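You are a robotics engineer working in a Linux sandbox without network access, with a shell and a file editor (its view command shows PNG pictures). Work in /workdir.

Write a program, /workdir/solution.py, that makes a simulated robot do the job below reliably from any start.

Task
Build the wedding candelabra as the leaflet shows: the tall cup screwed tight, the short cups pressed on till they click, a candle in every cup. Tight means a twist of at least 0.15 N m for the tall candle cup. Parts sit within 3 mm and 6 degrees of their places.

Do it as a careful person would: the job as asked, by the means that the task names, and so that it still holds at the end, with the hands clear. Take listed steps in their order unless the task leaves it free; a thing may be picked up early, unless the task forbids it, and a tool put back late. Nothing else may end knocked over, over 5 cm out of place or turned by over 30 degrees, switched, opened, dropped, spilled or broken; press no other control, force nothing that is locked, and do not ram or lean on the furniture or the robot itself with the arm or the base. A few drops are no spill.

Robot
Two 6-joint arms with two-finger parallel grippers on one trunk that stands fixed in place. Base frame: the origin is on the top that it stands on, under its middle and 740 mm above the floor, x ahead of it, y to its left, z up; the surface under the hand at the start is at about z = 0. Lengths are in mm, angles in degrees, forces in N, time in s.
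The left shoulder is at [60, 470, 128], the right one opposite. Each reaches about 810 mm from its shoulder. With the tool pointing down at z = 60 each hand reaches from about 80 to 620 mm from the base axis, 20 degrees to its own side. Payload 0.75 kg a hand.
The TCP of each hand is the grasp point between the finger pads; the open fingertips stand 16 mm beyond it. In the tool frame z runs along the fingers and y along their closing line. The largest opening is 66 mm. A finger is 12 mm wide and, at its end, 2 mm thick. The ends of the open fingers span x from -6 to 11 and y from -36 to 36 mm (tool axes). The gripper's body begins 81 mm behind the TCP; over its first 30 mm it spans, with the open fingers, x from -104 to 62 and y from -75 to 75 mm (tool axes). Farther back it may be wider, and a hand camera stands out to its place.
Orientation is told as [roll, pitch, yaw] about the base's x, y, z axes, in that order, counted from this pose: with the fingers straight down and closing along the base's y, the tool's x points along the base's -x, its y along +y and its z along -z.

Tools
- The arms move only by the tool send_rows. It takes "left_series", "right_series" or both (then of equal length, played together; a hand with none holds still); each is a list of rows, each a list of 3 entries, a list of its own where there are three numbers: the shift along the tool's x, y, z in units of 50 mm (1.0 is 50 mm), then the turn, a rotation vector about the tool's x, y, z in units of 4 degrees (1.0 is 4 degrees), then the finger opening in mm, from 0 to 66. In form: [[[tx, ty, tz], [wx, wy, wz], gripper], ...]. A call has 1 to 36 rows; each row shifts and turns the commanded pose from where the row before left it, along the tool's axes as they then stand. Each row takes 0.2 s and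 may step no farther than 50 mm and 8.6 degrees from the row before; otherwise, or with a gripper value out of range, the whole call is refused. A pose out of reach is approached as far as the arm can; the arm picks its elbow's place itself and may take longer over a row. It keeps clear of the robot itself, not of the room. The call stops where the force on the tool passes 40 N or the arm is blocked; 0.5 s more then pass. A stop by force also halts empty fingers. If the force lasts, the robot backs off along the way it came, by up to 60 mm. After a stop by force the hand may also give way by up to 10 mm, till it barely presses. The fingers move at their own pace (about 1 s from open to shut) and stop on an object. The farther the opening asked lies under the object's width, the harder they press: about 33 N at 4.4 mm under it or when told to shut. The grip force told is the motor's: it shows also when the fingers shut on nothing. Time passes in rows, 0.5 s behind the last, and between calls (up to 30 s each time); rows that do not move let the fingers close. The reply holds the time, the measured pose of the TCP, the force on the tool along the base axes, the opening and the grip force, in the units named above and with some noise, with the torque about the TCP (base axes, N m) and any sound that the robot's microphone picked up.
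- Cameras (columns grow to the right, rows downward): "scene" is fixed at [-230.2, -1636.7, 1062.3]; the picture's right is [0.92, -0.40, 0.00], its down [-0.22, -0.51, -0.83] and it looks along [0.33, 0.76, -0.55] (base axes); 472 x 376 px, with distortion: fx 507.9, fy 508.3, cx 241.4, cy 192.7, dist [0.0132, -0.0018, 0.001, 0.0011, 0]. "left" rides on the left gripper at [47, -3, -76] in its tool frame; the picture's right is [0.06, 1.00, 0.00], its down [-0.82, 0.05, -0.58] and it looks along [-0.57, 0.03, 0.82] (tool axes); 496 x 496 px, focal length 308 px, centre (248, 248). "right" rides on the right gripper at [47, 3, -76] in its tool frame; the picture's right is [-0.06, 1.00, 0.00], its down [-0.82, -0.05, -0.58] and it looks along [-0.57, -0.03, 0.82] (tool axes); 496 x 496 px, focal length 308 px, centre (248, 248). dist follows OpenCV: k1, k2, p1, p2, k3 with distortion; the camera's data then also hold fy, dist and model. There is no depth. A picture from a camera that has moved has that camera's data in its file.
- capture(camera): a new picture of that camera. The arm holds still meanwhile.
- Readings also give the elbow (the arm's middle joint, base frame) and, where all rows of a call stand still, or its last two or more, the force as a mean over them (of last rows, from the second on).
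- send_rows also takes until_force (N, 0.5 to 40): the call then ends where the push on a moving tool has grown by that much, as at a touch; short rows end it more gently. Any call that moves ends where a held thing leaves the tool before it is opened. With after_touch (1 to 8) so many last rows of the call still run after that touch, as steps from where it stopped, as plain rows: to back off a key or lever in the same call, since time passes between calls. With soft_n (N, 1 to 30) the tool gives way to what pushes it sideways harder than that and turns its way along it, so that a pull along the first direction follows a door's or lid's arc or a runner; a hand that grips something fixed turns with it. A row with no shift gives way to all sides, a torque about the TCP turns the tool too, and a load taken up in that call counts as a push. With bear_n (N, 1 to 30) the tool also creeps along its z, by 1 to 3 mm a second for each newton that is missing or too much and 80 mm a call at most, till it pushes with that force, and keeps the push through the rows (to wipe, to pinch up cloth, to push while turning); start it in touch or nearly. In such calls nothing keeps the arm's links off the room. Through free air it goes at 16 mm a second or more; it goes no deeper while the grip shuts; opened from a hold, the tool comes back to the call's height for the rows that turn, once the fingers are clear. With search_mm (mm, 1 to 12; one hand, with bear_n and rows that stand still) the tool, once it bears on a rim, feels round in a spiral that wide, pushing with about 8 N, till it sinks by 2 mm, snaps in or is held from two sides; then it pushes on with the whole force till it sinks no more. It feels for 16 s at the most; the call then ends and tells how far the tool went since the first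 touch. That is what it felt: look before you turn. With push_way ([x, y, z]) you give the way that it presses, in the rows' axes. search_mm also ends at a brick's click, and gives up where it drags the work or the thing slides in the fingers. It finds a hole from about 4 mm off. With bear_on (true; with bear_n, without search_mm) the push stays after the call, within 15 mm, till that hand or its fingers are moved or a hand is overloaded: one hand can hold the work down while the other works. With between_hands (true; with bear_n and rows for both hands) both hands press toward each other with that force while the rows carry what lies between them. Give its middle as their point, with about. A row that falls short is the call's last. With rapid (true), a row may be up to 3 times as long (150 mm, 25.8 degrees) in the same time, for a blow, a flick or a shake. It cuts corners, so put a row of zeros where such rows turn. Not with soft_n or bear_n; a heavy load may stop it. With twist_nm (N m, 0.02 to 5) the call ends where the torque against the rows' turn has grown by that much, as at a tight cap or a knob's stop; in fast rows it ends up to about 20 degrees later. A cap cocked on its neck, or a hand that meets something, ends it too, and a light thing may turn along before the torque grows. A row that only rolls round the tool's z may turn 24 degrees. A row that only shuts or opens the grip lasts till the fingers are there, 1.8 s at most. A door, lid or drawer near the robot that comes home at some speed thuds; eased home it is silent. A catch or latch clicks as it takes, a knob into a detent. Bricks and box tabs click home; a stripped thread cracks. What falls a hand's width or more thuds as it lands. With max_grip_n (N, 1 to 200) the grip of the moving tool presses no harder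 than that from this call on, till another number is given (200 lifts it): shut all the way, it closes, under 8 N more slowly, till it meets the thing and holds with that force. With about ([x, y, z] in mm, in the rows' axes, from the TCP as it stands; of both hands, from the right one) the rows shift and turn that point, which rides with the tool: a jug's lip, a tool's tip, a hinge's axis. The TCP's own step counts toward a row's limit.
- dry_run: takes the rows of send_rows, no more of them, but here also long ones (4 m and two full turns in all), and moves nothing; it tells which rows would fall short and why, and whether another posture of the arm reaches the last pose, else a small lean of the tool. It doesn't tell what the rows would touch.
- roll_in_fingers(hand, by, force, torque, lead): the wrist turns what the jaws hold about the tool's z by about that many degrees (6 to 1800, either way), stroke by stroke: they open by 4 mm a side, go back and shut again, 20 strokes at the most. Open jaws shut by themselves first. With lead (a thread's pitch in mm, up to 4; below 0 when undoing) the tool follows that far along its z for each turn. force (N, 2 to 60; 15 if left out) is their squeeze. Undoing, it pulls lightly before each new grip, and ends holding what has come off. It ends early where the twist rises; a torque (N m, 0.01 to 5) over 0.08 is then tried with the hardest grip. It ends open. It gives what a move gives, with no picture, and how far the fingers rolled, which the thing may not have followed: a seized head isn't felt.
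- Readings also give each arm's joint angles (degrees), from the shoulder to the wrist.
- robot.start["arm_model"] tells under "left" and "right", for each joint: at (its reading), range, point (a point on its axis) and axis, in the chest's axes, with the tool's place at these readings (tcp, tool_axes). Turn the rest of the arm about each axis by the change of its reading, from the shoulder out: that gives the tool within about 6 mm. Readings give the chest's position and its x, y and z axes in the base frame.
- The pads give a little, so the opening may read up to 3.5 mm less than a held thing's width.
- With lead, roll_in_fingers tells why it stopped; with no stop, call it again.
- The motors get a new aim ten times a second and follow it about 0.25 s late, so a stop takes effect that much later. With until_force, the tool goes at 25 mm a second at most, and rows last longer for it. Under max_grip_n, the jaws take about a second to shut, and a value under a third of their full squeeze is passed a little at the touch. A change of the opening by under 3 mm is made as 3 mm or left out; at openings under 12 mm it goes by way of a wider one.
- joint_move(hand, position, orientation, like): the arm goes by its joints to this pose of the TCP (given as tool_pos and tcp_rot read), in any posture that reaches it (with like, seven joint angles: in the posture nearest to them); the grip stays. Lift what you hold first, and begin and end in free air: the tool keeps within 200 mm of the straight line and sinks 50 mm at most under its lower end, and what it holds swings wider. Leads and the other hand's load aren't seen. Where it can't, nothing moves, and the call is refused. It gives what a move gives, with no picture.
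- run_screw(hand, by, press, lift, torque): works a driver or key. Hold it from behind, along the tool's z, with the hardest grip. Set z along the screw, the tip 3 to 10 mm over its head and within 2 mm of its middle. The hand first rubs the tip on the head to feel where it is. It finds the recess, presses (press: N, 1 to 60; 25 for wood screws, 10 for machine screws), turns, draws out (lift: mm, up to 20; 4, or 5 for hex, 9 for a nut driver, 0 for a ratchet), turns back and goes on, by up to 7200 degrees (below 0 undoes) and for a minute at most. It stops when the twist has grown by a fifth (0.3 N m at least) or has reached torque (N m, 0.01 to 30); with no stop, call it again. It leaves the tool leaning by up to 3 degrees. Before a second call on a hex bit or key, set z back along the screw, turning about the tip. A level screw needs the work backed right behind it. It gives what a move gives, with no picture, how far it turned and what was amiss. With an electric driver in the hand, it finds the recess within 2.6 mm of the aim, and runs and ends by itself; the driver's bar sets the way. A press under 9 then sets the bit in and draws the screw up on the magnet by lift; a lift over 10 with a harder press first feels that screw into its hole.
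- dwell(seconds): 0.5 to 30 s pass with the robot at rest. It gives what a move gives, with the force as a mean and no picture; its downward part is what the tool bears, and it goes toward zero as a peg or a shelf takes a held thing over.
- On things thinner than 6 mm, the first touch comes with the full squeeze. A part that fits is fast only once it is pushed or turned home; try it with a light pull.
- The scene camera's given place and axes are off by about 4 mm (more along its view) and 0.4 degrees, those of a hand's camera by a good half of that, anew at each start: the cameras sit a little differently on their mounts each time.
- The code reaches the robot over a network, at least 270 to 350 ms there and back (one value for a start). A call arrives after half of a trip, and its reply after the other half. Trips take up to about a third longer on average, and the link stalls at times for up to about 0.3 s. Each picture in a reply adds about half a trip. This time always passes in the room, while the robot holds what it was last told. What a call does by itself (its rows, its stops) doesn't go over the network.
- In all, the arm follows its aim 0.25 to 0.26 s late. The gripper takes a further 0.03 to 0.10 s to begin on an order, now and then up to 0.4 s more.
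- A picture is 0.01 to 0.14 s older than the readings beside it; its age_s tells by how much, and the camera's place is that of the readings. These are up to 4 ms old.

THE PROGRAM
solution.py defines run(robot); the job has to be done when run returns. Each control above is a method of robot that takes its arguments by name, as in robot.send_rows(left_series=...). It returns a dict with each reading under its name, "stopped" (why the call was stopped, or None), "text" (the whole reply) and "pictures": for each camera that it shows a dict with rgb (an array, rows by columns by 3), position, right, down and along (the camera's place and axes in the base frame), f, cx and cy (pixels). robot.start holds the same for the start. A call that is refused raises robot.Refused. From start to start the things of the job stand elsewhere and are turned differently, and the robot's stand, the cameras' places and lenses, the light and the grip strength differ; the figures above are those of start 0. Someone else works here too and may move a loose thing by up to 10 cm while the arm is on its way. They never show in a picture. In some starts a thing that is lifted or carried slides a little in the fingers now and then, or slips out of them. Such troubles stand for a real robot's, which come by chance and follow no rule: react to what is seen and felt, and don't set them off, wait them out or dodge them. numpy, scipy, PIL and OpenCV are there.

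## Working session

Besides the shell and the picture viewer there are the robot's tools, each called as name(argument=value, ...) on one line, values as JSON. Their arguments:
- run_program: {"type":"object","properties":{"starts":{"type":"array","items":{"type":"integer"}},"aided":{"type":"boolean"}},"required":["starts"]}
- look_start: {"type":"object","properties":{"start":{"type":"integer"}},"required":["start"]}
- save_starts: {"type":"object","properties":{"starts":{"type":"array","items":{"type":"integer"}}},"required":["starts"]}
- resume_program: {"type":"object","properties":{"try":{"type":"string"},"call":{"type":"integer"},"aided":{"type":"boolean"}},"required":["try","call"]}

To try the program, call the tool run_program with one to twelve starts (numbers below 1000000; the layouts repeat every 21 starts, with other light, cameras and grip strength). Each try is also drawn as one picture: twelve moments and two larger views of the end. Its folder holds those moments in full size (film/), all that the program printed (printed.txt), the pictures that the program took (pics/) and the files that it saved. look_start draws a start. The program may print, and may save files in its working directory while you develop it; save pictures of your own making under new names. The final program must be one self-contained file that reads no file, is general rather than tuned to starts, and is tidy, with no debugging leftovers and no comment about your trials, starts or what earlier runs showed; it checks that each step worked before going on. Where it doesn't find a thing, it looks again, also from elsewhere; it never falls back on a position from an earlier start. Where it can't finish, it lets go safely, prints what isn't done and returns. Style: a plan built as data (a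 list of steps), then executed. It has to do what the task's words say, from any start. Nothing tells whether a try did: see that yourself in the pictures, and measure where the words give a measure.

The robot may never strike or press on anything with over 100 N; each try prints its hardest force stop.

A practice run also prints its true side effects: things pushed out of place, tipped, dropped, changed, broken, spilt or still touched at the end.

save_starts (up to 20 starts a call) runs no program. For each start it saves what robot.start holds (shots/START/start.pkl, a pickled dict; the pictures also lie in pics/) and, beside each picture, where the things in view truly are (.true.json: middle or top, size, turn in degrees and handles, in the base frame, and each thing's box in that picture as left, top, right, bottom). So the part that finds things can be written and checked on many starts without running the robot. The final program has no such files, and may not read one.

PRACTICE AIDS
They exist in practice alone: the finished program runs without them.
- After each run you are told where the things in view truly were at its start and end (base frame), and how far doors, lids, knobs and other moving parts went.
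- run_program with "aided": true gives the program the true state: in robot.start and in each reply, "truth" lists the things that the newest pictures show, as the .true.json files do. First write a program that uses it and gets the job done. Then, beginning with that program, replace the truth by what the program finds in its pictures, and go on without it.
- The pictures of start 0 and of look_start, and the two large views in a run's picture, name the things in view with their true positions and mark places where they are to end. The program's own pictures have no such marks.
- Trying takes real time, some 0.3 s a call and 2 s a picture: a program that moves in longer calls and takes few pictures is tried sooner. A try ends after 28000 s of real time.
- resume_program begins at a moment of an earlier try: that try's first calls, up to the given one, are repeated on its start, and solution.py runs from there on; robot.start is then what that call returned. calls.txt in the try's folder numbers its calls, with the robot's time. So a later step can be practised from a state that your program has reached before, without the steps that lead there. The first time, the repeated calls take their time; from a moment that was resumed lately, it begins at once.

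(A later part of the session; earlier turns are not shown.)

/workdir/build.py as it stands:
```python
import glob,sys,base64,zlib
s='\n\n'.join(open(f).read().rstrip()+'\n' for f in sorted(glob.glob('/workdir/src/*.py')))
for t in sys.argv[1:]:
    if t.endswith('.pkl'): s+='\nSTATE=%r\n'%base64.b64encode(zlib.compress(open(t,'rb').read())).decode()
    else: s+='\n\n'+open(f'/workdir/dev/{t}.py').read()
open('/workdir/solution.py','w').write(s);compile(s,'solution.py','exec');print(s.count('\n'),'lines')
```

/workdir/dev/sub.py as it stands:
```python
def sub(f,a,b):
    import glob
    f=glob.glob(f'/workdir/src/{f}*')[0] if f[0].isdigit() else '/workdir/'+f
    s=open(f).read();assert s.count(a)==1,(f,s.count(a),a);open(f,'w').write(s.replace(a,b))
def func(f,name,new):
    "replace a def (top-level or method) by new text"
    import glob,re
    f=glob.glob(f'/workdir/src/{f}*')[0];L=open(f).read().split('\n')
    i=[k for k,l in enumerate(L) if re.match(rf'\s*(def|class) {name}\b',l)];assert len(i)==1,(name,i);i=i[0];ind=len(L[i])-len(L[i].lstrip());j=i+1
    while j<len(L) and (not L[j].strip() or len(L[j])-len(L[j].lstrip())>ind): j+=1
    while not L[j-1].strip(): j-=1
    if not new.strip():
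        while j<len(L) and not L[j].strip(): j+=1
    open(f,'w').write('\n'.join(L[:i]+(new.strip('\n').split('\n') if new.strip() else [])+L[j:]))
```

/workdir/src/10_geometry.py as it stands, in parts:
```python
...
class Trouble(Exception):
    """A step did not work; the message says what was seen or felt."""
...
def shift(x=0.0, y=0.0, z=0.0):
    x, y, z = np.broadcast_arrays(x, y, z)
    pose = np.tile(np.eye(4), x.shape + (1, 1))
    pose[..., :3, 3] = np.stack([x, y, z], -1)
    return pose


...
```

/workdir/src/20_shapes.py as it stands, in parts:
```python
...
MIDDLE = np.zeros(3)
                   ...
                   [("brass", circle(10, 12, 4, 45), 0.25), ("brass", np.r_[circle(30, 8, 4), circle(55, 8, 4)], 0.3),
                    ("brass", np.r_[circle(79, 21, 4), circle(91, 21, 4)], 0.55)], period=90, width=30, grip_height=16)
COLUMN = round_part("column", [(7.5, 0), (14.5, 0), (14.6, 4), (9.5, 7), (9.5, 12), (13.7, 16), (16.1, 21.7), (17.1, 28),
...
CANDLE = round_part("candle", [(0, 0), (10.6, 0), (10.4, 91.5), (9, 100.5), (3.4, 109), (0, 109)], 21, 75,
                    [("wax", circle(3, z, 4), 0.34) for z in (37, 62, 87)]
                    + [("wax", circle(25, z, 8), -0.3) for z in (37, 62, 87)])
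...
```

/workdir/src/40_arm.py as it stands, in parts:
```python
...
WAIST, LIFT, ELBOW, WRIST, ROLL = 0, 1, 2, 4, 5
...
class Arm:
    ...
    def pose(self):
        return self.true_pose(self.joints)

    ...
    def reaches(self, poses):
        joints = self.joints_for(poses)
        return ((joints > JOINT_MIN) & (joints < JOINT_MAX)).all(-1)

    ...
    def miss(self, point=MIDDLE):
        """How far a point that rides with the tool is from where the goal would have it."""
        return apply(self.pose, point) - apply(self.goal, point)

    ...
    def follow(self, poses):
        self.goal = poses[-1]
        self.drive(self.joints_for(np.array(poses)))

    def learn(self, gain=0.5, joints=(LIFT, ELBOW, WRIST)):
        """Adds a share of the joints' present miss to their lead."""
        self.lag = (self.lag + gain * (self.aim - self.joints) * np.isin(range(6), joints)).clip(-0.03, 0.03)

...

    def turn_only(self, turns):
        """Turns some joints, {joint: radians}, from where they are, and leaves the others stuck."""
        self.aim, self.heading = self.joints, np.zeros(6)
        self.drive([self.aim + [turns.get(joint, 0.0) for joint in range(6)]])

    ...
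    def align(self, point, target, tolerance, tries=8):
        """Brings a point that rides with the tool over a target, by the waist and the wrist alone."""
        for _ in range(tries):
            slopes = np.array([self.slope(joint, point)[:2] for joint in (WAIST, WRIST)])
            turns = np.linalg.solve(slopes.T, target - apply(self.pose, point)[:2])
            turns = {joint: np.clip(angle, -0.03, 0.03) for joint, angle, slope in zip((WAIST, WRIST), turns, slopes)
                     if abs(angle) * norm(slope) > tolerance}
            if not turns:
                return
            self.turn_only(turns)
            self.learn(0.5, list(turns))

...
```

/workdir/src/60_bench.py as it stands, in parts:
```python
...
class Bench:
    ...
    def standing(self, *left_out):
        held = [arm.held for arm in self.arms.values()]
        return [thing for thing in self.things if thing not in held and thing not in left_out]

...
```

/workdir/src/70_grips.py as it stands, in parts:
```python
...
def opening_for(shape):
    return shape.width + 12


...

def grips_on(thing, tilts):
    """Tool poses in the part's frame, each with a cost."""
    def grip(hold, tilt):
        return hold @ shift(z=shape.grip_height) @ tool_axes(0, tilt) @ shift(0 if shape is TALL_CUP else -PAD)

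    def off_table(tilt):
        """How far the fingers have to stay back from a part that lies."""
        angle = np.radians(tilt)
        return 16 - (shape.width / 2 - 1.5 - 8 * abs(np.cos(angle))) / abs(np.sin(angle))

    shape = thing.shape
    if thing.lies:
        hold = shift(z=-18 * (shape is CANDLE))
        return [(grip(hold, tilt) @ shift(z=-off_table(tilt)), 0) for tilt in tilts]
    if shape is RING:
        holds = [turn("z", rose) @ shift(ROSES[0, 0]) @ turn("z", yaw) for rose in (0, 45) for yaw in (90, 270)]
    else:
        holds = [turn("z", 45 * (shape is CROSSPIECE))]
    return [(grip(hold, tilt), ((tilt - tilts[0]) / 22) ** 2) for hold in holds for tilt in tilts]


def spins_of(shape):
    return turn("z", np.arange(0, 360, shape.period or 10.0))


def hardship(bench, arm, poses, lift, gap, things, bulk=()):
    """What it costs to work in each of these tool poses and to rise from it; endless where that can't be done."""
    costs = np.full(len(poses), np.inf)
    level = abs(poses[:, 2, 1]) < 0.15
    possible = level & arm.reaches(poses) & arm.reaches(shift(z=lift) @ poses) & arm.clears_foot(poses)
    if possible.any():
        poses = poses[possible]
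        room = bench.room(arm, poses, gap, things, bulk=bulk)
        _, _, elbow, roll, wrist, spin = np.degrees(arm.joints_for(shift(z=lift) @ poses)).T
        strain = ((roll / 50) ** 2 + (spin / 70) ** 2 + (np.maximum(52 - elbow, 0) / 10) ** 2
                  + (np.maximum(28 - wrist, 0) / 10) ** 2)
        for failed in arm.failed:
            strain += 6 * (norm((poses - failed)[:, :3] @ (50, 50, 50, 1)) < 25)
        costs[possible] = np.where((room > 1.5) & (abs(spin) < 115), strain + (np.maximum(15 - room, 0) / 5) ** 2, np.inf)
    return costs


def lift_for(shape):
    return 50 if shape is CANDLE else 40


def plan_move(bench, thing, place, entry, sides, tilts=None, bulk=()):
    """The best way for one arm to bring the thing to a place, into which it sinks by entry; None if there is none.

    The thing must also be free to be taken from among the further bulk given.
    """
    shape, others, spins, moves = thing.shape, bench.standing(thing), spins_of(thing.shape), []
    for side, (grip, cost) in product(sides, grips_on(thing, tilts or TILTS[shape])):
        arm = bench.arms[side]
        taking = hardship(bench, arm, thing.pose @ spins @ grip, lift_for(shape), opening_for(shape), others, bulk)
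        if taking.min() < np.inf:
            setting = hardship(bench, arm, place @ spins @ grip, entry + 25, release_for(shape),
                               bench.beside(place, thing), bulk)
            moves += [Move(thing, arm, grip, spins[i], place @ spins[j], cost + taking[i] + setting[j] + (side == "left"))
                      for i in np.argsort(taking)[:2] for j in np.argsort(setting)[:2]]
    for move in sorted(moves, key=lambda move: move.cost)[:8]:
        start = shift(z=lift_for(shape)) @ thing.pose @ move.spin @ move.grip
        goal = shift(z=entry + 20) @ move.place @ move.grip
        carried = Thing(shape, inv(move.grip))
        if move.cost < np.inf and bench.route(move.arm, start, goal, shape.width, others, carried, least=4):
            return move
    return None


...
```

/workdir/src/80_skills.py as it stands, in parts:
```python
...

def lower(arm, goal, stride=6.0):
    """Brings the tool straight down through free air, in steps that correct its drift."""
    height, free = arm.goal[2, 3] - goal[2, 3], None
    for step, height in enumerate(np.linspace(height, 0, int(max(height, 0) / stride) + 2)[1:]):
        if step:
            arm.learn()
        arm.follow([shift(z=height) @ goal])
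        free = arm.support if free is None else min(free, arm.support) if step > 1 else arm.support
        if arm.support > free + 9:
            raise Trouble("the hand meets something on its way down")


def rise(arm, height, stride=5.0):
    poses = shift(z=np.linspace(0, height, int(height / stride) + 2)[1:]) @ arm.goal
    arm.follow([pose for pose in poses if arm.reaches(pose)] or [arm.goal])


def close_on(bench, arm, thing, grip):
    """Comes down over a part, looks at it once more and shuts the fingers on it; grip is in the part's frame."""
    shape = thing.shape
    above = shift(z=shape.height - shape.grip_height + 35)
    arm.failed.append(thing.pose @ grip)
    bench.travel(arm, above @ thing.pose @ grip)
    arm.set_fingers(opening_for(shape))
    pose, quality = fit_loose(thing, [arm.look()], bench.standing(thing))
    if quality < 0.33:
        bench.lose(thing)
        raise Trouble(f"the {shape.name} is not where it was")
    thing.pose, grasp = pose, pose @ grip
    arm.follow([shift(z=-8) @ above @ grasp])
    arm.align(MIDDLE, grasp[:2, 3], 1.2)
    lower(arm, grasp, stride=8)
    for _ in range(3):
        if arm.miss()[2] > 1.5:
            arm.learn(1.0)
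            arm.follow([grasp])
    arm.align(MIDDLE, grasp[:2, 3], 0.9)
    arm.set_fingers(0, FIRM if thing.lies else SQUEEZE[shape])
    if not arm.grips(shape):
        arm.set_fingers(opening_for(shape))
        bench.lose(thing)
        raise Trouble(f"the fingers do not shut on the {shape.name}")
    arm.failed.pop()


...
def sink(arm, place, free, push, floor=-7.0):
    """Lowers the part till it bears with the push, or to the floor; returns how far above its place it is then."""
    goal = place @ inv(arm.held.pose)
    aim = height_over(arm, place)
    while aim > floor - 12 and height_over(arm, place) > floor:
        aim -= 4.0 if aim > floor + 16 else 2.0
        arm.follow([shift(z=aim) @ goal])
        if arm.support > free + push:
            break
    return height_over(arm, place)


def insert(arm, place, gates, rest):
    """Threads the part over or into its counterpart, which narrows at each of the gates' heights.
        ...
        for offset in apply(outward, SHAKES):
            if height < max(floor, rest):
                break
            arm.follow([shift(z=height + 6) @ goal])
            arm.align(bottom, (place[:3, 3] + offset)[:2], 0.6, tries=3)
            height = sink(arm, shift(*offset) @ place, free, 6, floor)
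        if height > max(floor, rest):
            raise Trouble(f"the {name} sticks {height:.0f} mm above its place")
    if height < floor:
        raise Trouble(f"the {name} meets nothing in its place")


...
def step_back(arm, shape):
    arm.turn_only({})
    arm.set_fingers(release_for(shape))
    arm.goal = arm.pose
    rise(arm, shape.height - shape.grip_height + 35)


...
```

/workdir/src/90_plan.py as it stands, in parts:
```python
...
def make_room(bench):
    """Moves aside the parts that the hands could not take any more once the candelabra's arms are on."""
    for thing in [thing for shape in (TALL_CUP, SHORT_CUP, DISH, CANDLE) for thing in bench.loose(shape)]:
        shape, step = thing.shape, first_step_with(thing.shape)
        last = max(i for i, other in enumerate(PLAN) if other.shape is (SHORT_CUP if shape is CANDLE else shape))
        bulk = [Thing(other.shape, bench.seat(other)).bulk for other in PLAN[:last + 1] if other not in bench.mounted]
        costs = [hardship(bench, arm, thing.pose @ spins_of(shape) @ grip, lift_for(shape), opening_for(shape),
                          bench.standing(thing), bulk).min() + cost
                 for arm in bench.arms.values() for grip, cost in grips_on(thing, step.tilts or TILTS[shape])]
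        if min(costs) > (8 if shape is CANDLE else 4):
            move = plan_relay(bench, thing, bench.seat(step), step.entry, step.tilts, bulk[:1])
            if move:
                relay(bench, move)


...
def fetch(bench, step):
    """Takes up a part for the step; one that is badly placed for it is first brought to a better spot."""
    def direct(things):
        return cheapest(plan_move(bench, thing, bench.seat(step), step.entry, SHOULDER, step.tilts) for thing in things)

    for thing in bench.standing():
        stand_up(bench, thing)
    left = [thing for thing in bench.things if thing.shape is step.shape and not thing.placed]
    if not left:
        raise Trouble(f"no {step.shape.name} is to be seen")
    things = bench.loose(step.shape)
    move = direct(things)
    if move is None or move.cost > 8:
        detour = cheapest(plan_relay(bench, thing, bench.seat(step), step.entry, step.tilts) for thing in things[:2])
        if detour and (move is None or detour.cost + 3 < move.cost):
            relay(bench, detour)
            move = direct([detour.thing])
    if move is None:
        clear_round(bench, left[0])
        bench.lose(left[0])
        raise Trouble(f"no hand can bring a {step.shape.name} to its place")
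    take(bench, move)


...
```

```bash
cd /workdir && cat > /tmp/e.py <<'EOF'
import sys; sys.path.insert(0,'/workdir/dev')
from sub import *
sub('40', '''    def turn_only(self, turns):
        """Turns some joints, {joint: radians}, from where they are, and leaves the others stuck."""
        self.aim, self.heading = self.joints, np.zeros(6)
''','''    def turn_only(self, turns, kept=()):
        """Turns some joints, {joint: radians}, from where they are. The others stay stuck, the kept ones at their aims."""
        self.aim, self.heading = np.where(np.isin(range(6), kept), self.aim, self.joints), np.zeros(6)
''')
sub('40', '''        for _ in range(tries):
            slopes''','''        for attempt in range(tries):
            slopes''')
sub('40', "            self.turn_only(turns)\n            self.learn(0.5, list(turns))", "            self.turn_only(turns, (LIFT, ELBOW) if attempt else ())\n            self.learn(0.5, list(turns))")
sub('80', "    above = shift(z=shape.height - shape.grip_height + 35)\n", "    above = shift(z=hover_for(shape))\n")
sub('80', '''    lower(arm, grasp, stride=8)
    for _ in range(3):
        if arm.miss()[2] > 1.5:
            arm.learn(1.0)
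            arm.follow([grasp])
    arm.align(MIDDLE, grasp[:2, 3], 0.9)
''','''    lower(arm, grasp, stride=8, slack=3)
    for _ in range(3):
        if arm.miss()[2] > 1.5:
            arm.learn(1.0)
            arm.follow([grasp])
    arm.align(MIDDLE, grasp[:2, 3], 0.9)
    if arm.miss()[2] > 9:
        raise Trouble(f"the hand does not get down to the {shape.name}")
''')
sub('80', '''def lower(arm, goal, stride=6.0):
    """Brings the tool straight down through free air, in steps that correct its drift."""''','''def lower(arm, goal, stride=6.0, slack=-np.inf):
    """Brings the tool straight down in steps that correct its drift. Only within slack of the goal may it touch."""''')
sub('80', "        if arm.support > free + 9:\n            raise Trouble(\"the hand meets", "        if arm.support > free + 9 and arm.pose[2, 3] > goal[2, 3] + slack:\n            raise Trouble(\"the hand meets")
sub('80', "    if height < floor:\n", "    if height < floor and arm.support < free + 4:\n")
sub('80', "rise(arm, shape.height - shape.grip_height + 35)", "rise(arm, hover_for(shape))")
sub('70', '''def lift_for(shape):
    return 50 if shape is CANDLE else 40


''','')
sub('70', '''def grips_on(''','''def lift_for(shape):
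    return 50 if shape is CANDLE else 40


def hover_for(shape):
    """How far over its grip the hand is well clear of a part."""
    return shape.height - shape.grip_height + 35


def grips_on(''')
sub('70', '''def plan_move(''','''def taking_costs(bench, arm, thing, grip, bulk):
    """What it costs to take a thing with this grip, for each of its spins."""
    shape = thing.shape
    poses = thing.pose @ spins_of(shape) @ grip
    costs = hardship(bench, arm, poses, lift_for(shape), opening_for(shape), bench.standing(thing), bulk)
    return np.where(arm.reaches(shift(z=hover_for(shape)) @ poses), costs, np.inf)


def plan_move(''')
sub('70', "taking = hardship(bench, arm, thing.pose @ spins @ grip, lift_for(shape), opening_for(shape), others, bulk)", "taking = taking_costs(bench, arm, thing, grip, bulk)")
sub('70', "(np.maximum(52 - elbow, 0) / 10) ** 2", "(np.maximum(54 - elbow, 0) / 8) ** 2")
sub('90', '''        costs = [hardship(bench, arm, thing.pose @ spins_of(shape) @ grip, lift_for(shape), opening_for(shape),
                          bench.standing(thing), bulk).min() + cost
''','''        costs = [taking_costs(bench, arm, thing, grip, bulk).min() + cost
''')
sub('90', "move.cost > 8:", "move.cost > 6:")
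sub('20', "period=90, width=30, grip_height=16)", "period=90, width=30, grip_height=17)")
EOF
python3 /tmp/e.py && python3 build.py tail_dev tail_all; f=runs/029_start22/log.txt;  n=$(grep -n "sticks" $f | head -1 | cut -d: -f1); awk -v n=$n 'NR>n-205 && NR<=n-165' $f | cut -c1-170
```

```text
2000 lines
   fit563 drip dish q0.26 d [-3.4  0.4 -1.6 -0.2  1.2  0.2] at [ 291.3 -127.1  139.1] lean 8.9 yaw -45.5
   fit564 drip dish q0.27 d [-1.5  0.1 -2.3 -0.1  0.0  0.1] at [ 293.8 -130.3  132.5] lean 6.3 yaw -45.8
   fit565 drip dish q0.26 d [-1.6 -0.2 -5.3 -0.0 -1.1 -0.0] at [ 290.9 -127.9  135.0] lean 0.6 yaw -45.7
   fit566 drip dish q0.19 d [-0.3  0.1 -3.1 -0.2 -4.3  0.2] at [ 291.1 -127.4  132.9] lean 3.4 yaw -45.6
   fit567 drip dish q0.68 d [-0.0  0.0 -0.0 -0.0 -0.0  0.0] at [ 291.9 -128.5  145.1] lean 0.8 yaw -45.7
   fit568 arm's end q0.69 d [-0.3 -0.9 -0.4  0.0 -0.0  0.0] at [ 288.9 -128.5   89.6] lean 0.0 yaw 4.1
>> insert drip dish [ 288.9 -128.5  110.6] held [16.1 -0.1 14.9  0.6 38.0 -0.4]
#736 l n1 at [ 291.1 -130.0  139.5] miss [ 2.0  1.6 -8.4] F [ 2.6 -0.4  0.5] S0.5 gap 51.4   
#737 l n1 at [ 289.9 -128.7  136.3] miss [ 0.5  0.9 -7.5] F [ 9.0 -0.4  1.0] S0.4 gap 51.4   
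#738 l n1 at [ 289.5 -128.6  129.2] miss [  0.2   0.6 -10.6] F [11.6 -0.7  1.6] S1.0 gap 51.4   
#739 l n1 at [ 289.3 -128.5  129.1] miss [ 0.1  0.4 -6.6] F [10.7 -0.2  2.0] S1.5 gap 51.4   
#740 l n1 at [ 288.1 -128.5  121.0] miss [ -0.3  -0.8 -10.6] F [12.9 -0.2  1.2] S0.7 gap 51.4   
#741 l n1 at [ 290.2 -127.9  121.6] miss [ -0.2   1.4 -10.0] F [11.6 -0.4  0.9] S0.5 gap 51.4   
#742 l n1 at [ 287.3 -129.6  122.4] miss [ 0.5 -1.8 -9.2] F [12.8 -0.5  1.2] S0.7 gap 51.4   
#743 l n1 at [ 290.0 -128.4  123.9] miss [ 0.1  1.0 -7.7] F [12.3 -0.3  0.5] S0.0 gap 51.4   
#744 l n1 at [ 287.5 -129.2  123.9] miss [ 0.3 -1.6 -7.7] F [12.4 -0.4  0.5] S0.0 gap 51.4   
#745 l n1 at [ 289.9 -128.0  125.8] miss [-0.2  1.1 -5.8] F [12.6  0.2  1.8] S1.2 gap 51.4   
#746 l n1 at [ 287.6 -129.2  126.3] miss [ 0.2 -1.5 -5.3] F [12.2  0.8  1.0] S0.5 gap 51.4   
#747 l n1 at [ 290.0 -128.4  127.2] miss [ 0.2  1.1 -4.4] F [12.0 -1.2  0.5] S-0.1 gap 51.4   
#748 l n1 at [ 288.0 -129.4  127.2] miss [ 0.6 -1.1 -4.4] F [11.6  0.3  1.6] S1.0 gap 51.4   
#749 l n1 at [ 286.8 -129.8  127.1] miss [ 0.6 -2.4 -4.5] F [ 1.7  0.0 -0.6] S-0.5 gap 51.4   
#750 l n1 at [ 286.8 -129.7  127.2] miss [ 0.5 -2.4 -4.4] F [ 4.5 -0.8  1.0] S0.7 gap 51.4   
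#751 l n1 at [ 286.7 -129.8  126.9] miss [ 0.6 -2.5 -4.7] F [-0.2 -0.7 -1.0] S-0.8 gap 51.4   
#752 l n1 at [ 286.6 -129.3  126.8] miss [ 0.0 -2.5 -4.8] F [ 2.5 -0.8  0.0] S-0.3 gap 51.4   
#753 l n1 at [ 286.4 -129.7  126.9] miss [ 0.4 -2.7 -4.7] F [4.3 0.2 1.0] S0.7 gap 51.4   
#754 l n1 at [ 286.4 -128.8  125.1] miss [-0.4 -2.6 -6.5] F [-7.4  0.3 -2.3] S-2.0 gap 51.4   
#755 l n1 at [ 286.4 -128.5  125.3] miss [-0.8 -2.4 -6.3] F [-6.6 -0.2 -1.1] S-1.0 gap 51.4   
#756 l n1 at [ 286.6 -128.9  125.6] miss [-0.3 -2.4 -6.0] F [-0.1  0.3  0.7] S0.5 gap 51.4   
#757 l n1 at [ 286.6 -128.9  125.5] miss [-0.3 -2.4 -6.1] F [-7.8  0.5 -1.4] S-1.0 gap 51.4   
#758 l n1 at [ 286.6 -128.8  125.4] miss [-0.4 -2.3 -6.2] F [-3.3  0.8  0.2] S0.2 gap 51.4   
#759 l n1 at [ 286.8 -129.9  125.8] miss [ 0.7 -2.5 -5.8] F [-0.3  0.3  1.6] S1.4 gap 51.4   
#760 l n1 at [ 286.4 -129.8  124.9] miss [ 0.5 -2.8 -6.7] F [ 0.3 -0.1  2.0] S1.9 gap 51.4   
#761 l n1 at [ 286.7 -129.7  121.2] miss [  0.5  -2.5 -10.4] F [-5.8  0.4  0.8] S1.1 gap 51.4   
#762 l n1 at [ 286.9 -128.9  132.9] miss [-0.2 -2.1 13.8] F [-3.3  0.6 -2.4] S-2.1 gap 51.4   
#763 l n1 at [ 287.3 -128.9  131.8] miss [-0.1 -1.7 14.6] F [5.0 0.3 2.0] S1.6 gap 51.4   
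#764 l n1 at [ 287.3 -129.4  130.5] miss [ 0.4 -1.8 15.3] F [3.4 1.0 2.3] S2.0 gap 51.4   
#765 l n1 at [ 286.9 -129.3  127.9] miss [ 0.2 -2.2 14.8] F [3.8 0.6 1.8] S1.5 gap 51.4   
#766 l n1 at [ 286.8 -128.8  124.7] miss [-0.3 -2.1 13.6] F [3.6 0.7 1.7] S1.4 gap 51.4   
#767 l n1 at [ 286.8 -129.4  124.3] miss [ 0.2 -2.3 15.2] F [4.2 0.0 2.5] S2.2 gap 51.4   
#768 l n1 at [ 286.5 -129.1  122.2] miss [-0.1 -2.5 15.1] F [4.7 0.2 2.1] S1.7 gap 51.4   
```

```bash
cd /workdir && python3 - <<'EOF'
import sys; sys.path.insert(0,'/workdir/dev')
from sub import *
sub('80','while aim > floor - 12 and','while aim > floor - 24 and')
EOF
f=runs/029_start12/log.txt;  n=$(grep -n "does not click" $f | head -1 | cut -d: -f1); awk -v n=$n 'NR>n-34 && NR<=n+1' $f | cut -c1-150; echo ...; awk -v n=$n 'NR>n' $f | grep -m1 -A24 "press_home" | cut -c1-150
```

```text
   fit770 short cup q0.76 d [ 0.7  0.0  0.8  0.0  0.0 -0.0] at [ 250.3 -123.4  116.4] lean 0.0 yaw 68.1
>> press_home 
#991 r n7 at [ 253.2 -118.7  190.5] miss [ 0.2 -0.2 -5.3] F [2.0 0.7 2.5] S1.8 gap 39.8   
#992 r n1 at [ 253.3 -118.7  189.6] miss [ 0.2 -0.3 -6.2] F [2.8 0.0 1.4] S0.9 gap 25.7   
#993 r n1 at [ 253.3 -118.7  186.6] miss [ 0.3 -0.3 -4.7] F [ 2.9 -0.6  1.3] S0.6 gap 25.7   
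#994 r n1 at [ 253.4 -118.7  184.6] miss [ 0.3 -0.5 -2.2] F [3.0 0.7 2.3] S1.6 gap 25.7   
#995 r n1 at [ 253.1 -119.0  181.5] miss [-0.1 -0.3 -0.8] F [ 2.6 -0.4  2.7] S2.0 gap 25.7   
#996 r n1 at [ 253.5 -118.2  178.4] miss [ 0.8 -0.3  0.6] F [1.4 1.0 3.0] S2.6 gap 25.7   
#997 r n1 at [ 252.8 -120.0  178.6] miss [-1.1 -0.4  0.8] F [-2.1  0.2 -3.9] S-3.3 gap 25.7   
#998 r n1 at [ 253.5 -118.5  179.4] miss [ 0.5 -0.4  1.6] F [-1.5 -0.7 -2.1] S-2.3 gap 25.7   
#999 r n1 at [ 252.2 -117.1  176.8] miss [1.2 1.3 2.0] F [ 4.2 -0.6  2.0] S1.2 gap 25.7   
#1000 r n1 at [ 251.3 -117.7  174.0] miss [0.3 1.9 2.2] F [ 1.9 -0.7  2.5] S1.9 gap 25.7   
#1001 r n1 at [ 251.7 -117.4  172.3] miss [0.7 1.7 3.5] F [2.0 0.3 3.7] S3.1 gap 25.7   
#1002 r n1 at [ 253.0 -117.6  170.8] miss [1.1 0.4 5.1] F [ 2.6 -1.5  9.2] S8.4 gap 26.1   
#1003 r n1 at [ 253.5 -117.8  170.8] miss [ 1.2 -0.1  5.0] F [-3.2 -0.8  3.0] S3.6 gap 26.1   
#1004 r n1 at [ 253.4 -117.6  171.0] miss [1.3 0.1 5.2] F [-1.5 -0.4  3.7] S3.6 gap 26.1   
#1005 r n1 at [ 253.4 -117.5  171.0] miss [1.4 0.1 5.2] F [-3.9 -0.1  4.2] S4.7 gap 26.1   
#1006 r n1 at [ 253.9 -117.7  169.6] miss [ 1.4 -0.4  3.9] F [-4.0 -0.6  6.0] S6.7 gap 26.1   
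#1007 r n1 at [ 254.0 -117.6  169.5] miss [ 1.6 -0.5  3.8] F [-2.8 -1.0  7.5] S7.9 gap 25.7   
#1008 r n1 at [ 254.5 -117.1  168.9] miss [ 2.2 -0.7  3.2] F [ 0.5 -0.1 11.8] S11.5 gap 25.7   
#1009 r n1 at [ 254.6 -117.5  168.8] miss [ 1.9 -1.0  3.1] F [-2.0 -1.2 12.0] S12.6 gap 25.7   
#1010 r n1 at [ 254.7 -117.6  168.7] miss [ 1.9 -1.1  2.9] F [ 2.4 -1.5 16.6] S16.0 gap 25.7   
#1011 r n1 at [ 254.8 -117.5  168.6] miss [ 2.0 -1.2  2.8] F [ 2.7 -0.1 18.8] S18.5 gap 25.7   
#1012 r n1 at [ 254.8 -117.6  168.5] miss [ 1.9 -1.2  2.7] F [-2.0 -0.4 17.4] S18.1 gap 25.7   
#1013 r n1 at [ 254.7 -117.6  168.5] miss [ 1.9 -1.1  2.7] F [-1.1  0.2 19.9] S20.4 gap 25.7   
#1014 r n1 at [ 254.7 -117.6  168.5] miss [ 1.8 -1.1  2.7] F [-0.3 -0.6 21.5] S21.9 gap 25.7   
#1015 r n1 at [ 254.7 -117.6  168.3] miss [ 1.8 -1.1  2.6] F [ 1.0 -0.3 23.6] S24.0 gap 25.7   
#1016 r n1 at [ 254.7 -117.6  168.7] miss [ 1.8 -1.1  3.0] F [-0.6 -0.7 24.5] S25.2 gap 25.7   
#1017 r n1 at [ 254.7 -117.7  168.6] miss [ 1.7 -1.1  2.9] F [ 3.8 -0.2 30.2] S29.7 gap 25.7   
#1018 r n1 at [ 254.8 -117.6  168.4] miss [ 1.9 -1.2  2.7] F [ 4.0  1.1 32.7] S32.2 gap 25.7   
#1019 r n1 at [ 254.8 -117.6  168.4] miss [ 1.9 -1.2  2.7] F [ 2.9  0.8 34.1] S34.3 gap 25.7   
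#1020 r n1 at [ 253.7 -118.4  169.6] miss [ 0.6 -0.5  3.8] F [6.1 1.1 5.4] S4.5 gap 25.7   
#1021 r n8 at [ 251.3 -120.2  203.5] miss [-2.6  1.4 -1.0] F [ 0.3  0.8 -2.9] S-2.7 gap 25.7   
!! near short cup: the short cup does not click
>> back_off 
...
>> press_home 
#1031 r n9 at [ 250.6 -119.8  198.9] miss [-2.1  2.1  2.9] F [-5.0  0.3 -2.5] S-1.2 gap 25.7   
#1032 r n1 at [ 250.6 -119.6  199.1] miss [-1.9  2.2  3.1] F [-5.1 -0.4 -2.1] S-0.9 gap 25.7   
#1033 r n1 at [ 251.1 -118.6  193.0] miss [-0.8  2.1  1.5] F [ 0.3 -0.6  1.1] S1.2 gap 25.7   
#1034 r n1 at [ 250.9 -118.4  187.5] miss [-0.7  2.4  0.5] F [ 1.4 -0.4  2.7] S2.1 gap 25.7   
#1035 r n1 at [ 251.1 -118.6  183.0] miss [-0.8  2.1  0.5] F [ 2.2 -0.3  2.9] S2.2 gap 25.7   
#1036 r n1 at [ 251.5 -118.0  177.9] miss [-0.0  2.1 -0.1] F [ 0.5 -0.2  1.7] S1.4 gap 25.7   
#1037 r n1 at [ 254.4 -119.7  177.2] miss [-0.3 -1.3 -0.7] F [-4.6  1.5 -2.6] S-1.7 gap 25.7   
#1038 r n1 at [ 252.7 -118.1  177.6] miss [ 0.4  0.9 -0.4] F [ 1.8 -0.5  0.3] S-0.2 gap 25.7   
#1039 r n1 at [ 253.7 -118.5  177.2] miss [ 0.4 -0.2 -0.7] F [0.8 1.6 1.3] S0.9 gap 25.7   
#1040 r n1 at [ 253.9 -118.1  174.3] miss [ 0.9 -0.2 -0.6] F [-0.5 -0.3  2.0] S1.8 gap 25.7   
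#1041 r n1 at [ 254.6 -117.7  172.3] miss [ 1.5 -0.6  0.4] F [1.6 0.4 5.1] S4.5 gap 25.7   
#1042 r n1 at [ 255.2 -116.9  171.9] miss [ 2.5 -0.9  3.0] F [ 3.5  0.4 12.3] S11.3 gap 25.7   
#1043 r n1 at [ 255.5 -116.7  172.0] miss [ 2.8 -1.0  3.1] F [-4.6  0.1  5.9] S6.5 gap 25.7   
#1044 r n1 at [ 255.4 -116.8  172.0] miss [ 2.7 -1.0  3.1] F [-2.8 -0.0  8.6] S8.9 gap 25.7   
#1045 r n1 at [ 255.5 -116.7  172.0] miss [ 2.8 -1.0  3.1] F [-0.3 -0.0 11.6] S11.0 gap 25.7   
#1046 r n1 at [ 255.4 -116.6  171.6] miss [ 2.9 -0.9  2.6] F [-3.5 -0.4 12.4] S12.6 gap 25.7   
#1047 r n1 at [ 255.0 -117.0  170.7] miss [ 2.3 -0.7  1.7] F [-6.9  0.2 14.5] S15.1 gap 25.7   
     heard: snap
#1048 r n1 at [ 254.9 -116.9  170.8] miss [ 2.4 -0.5  1.8] F [-4.7  0.1  3.7] S4.3 gap 25.7   
#1049 r n8 at [ 254.4 -114.9  202.5] miss [ 1.6  1.4 -3.3] F [-1.5  0.4 -2.8] S-2.1 gap 25.7   
>> confirm 
#1050 look ('drip dish', [250.0, -126.0, 118.0], -42.0, 0) ('candle cup', [250.0, -126.0, 136.0], -111.0, 0) ('ble plinth', [334.0, -129.0, 58.0], -92
   fit775 short cup q0.77 d [-0.8 -0.1 -1.0  0.0  0.0  0.0] at [ 250.6 -124.2  115.6] lean 0.0 yaw 67.9
== state 11 at call 1050
```

```bash
cd /workdir && python3 build.py tail_dev tail_all && rm -rf bak/src_035 && cp -r src bak/src_035
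```

```text
2000 lines
```

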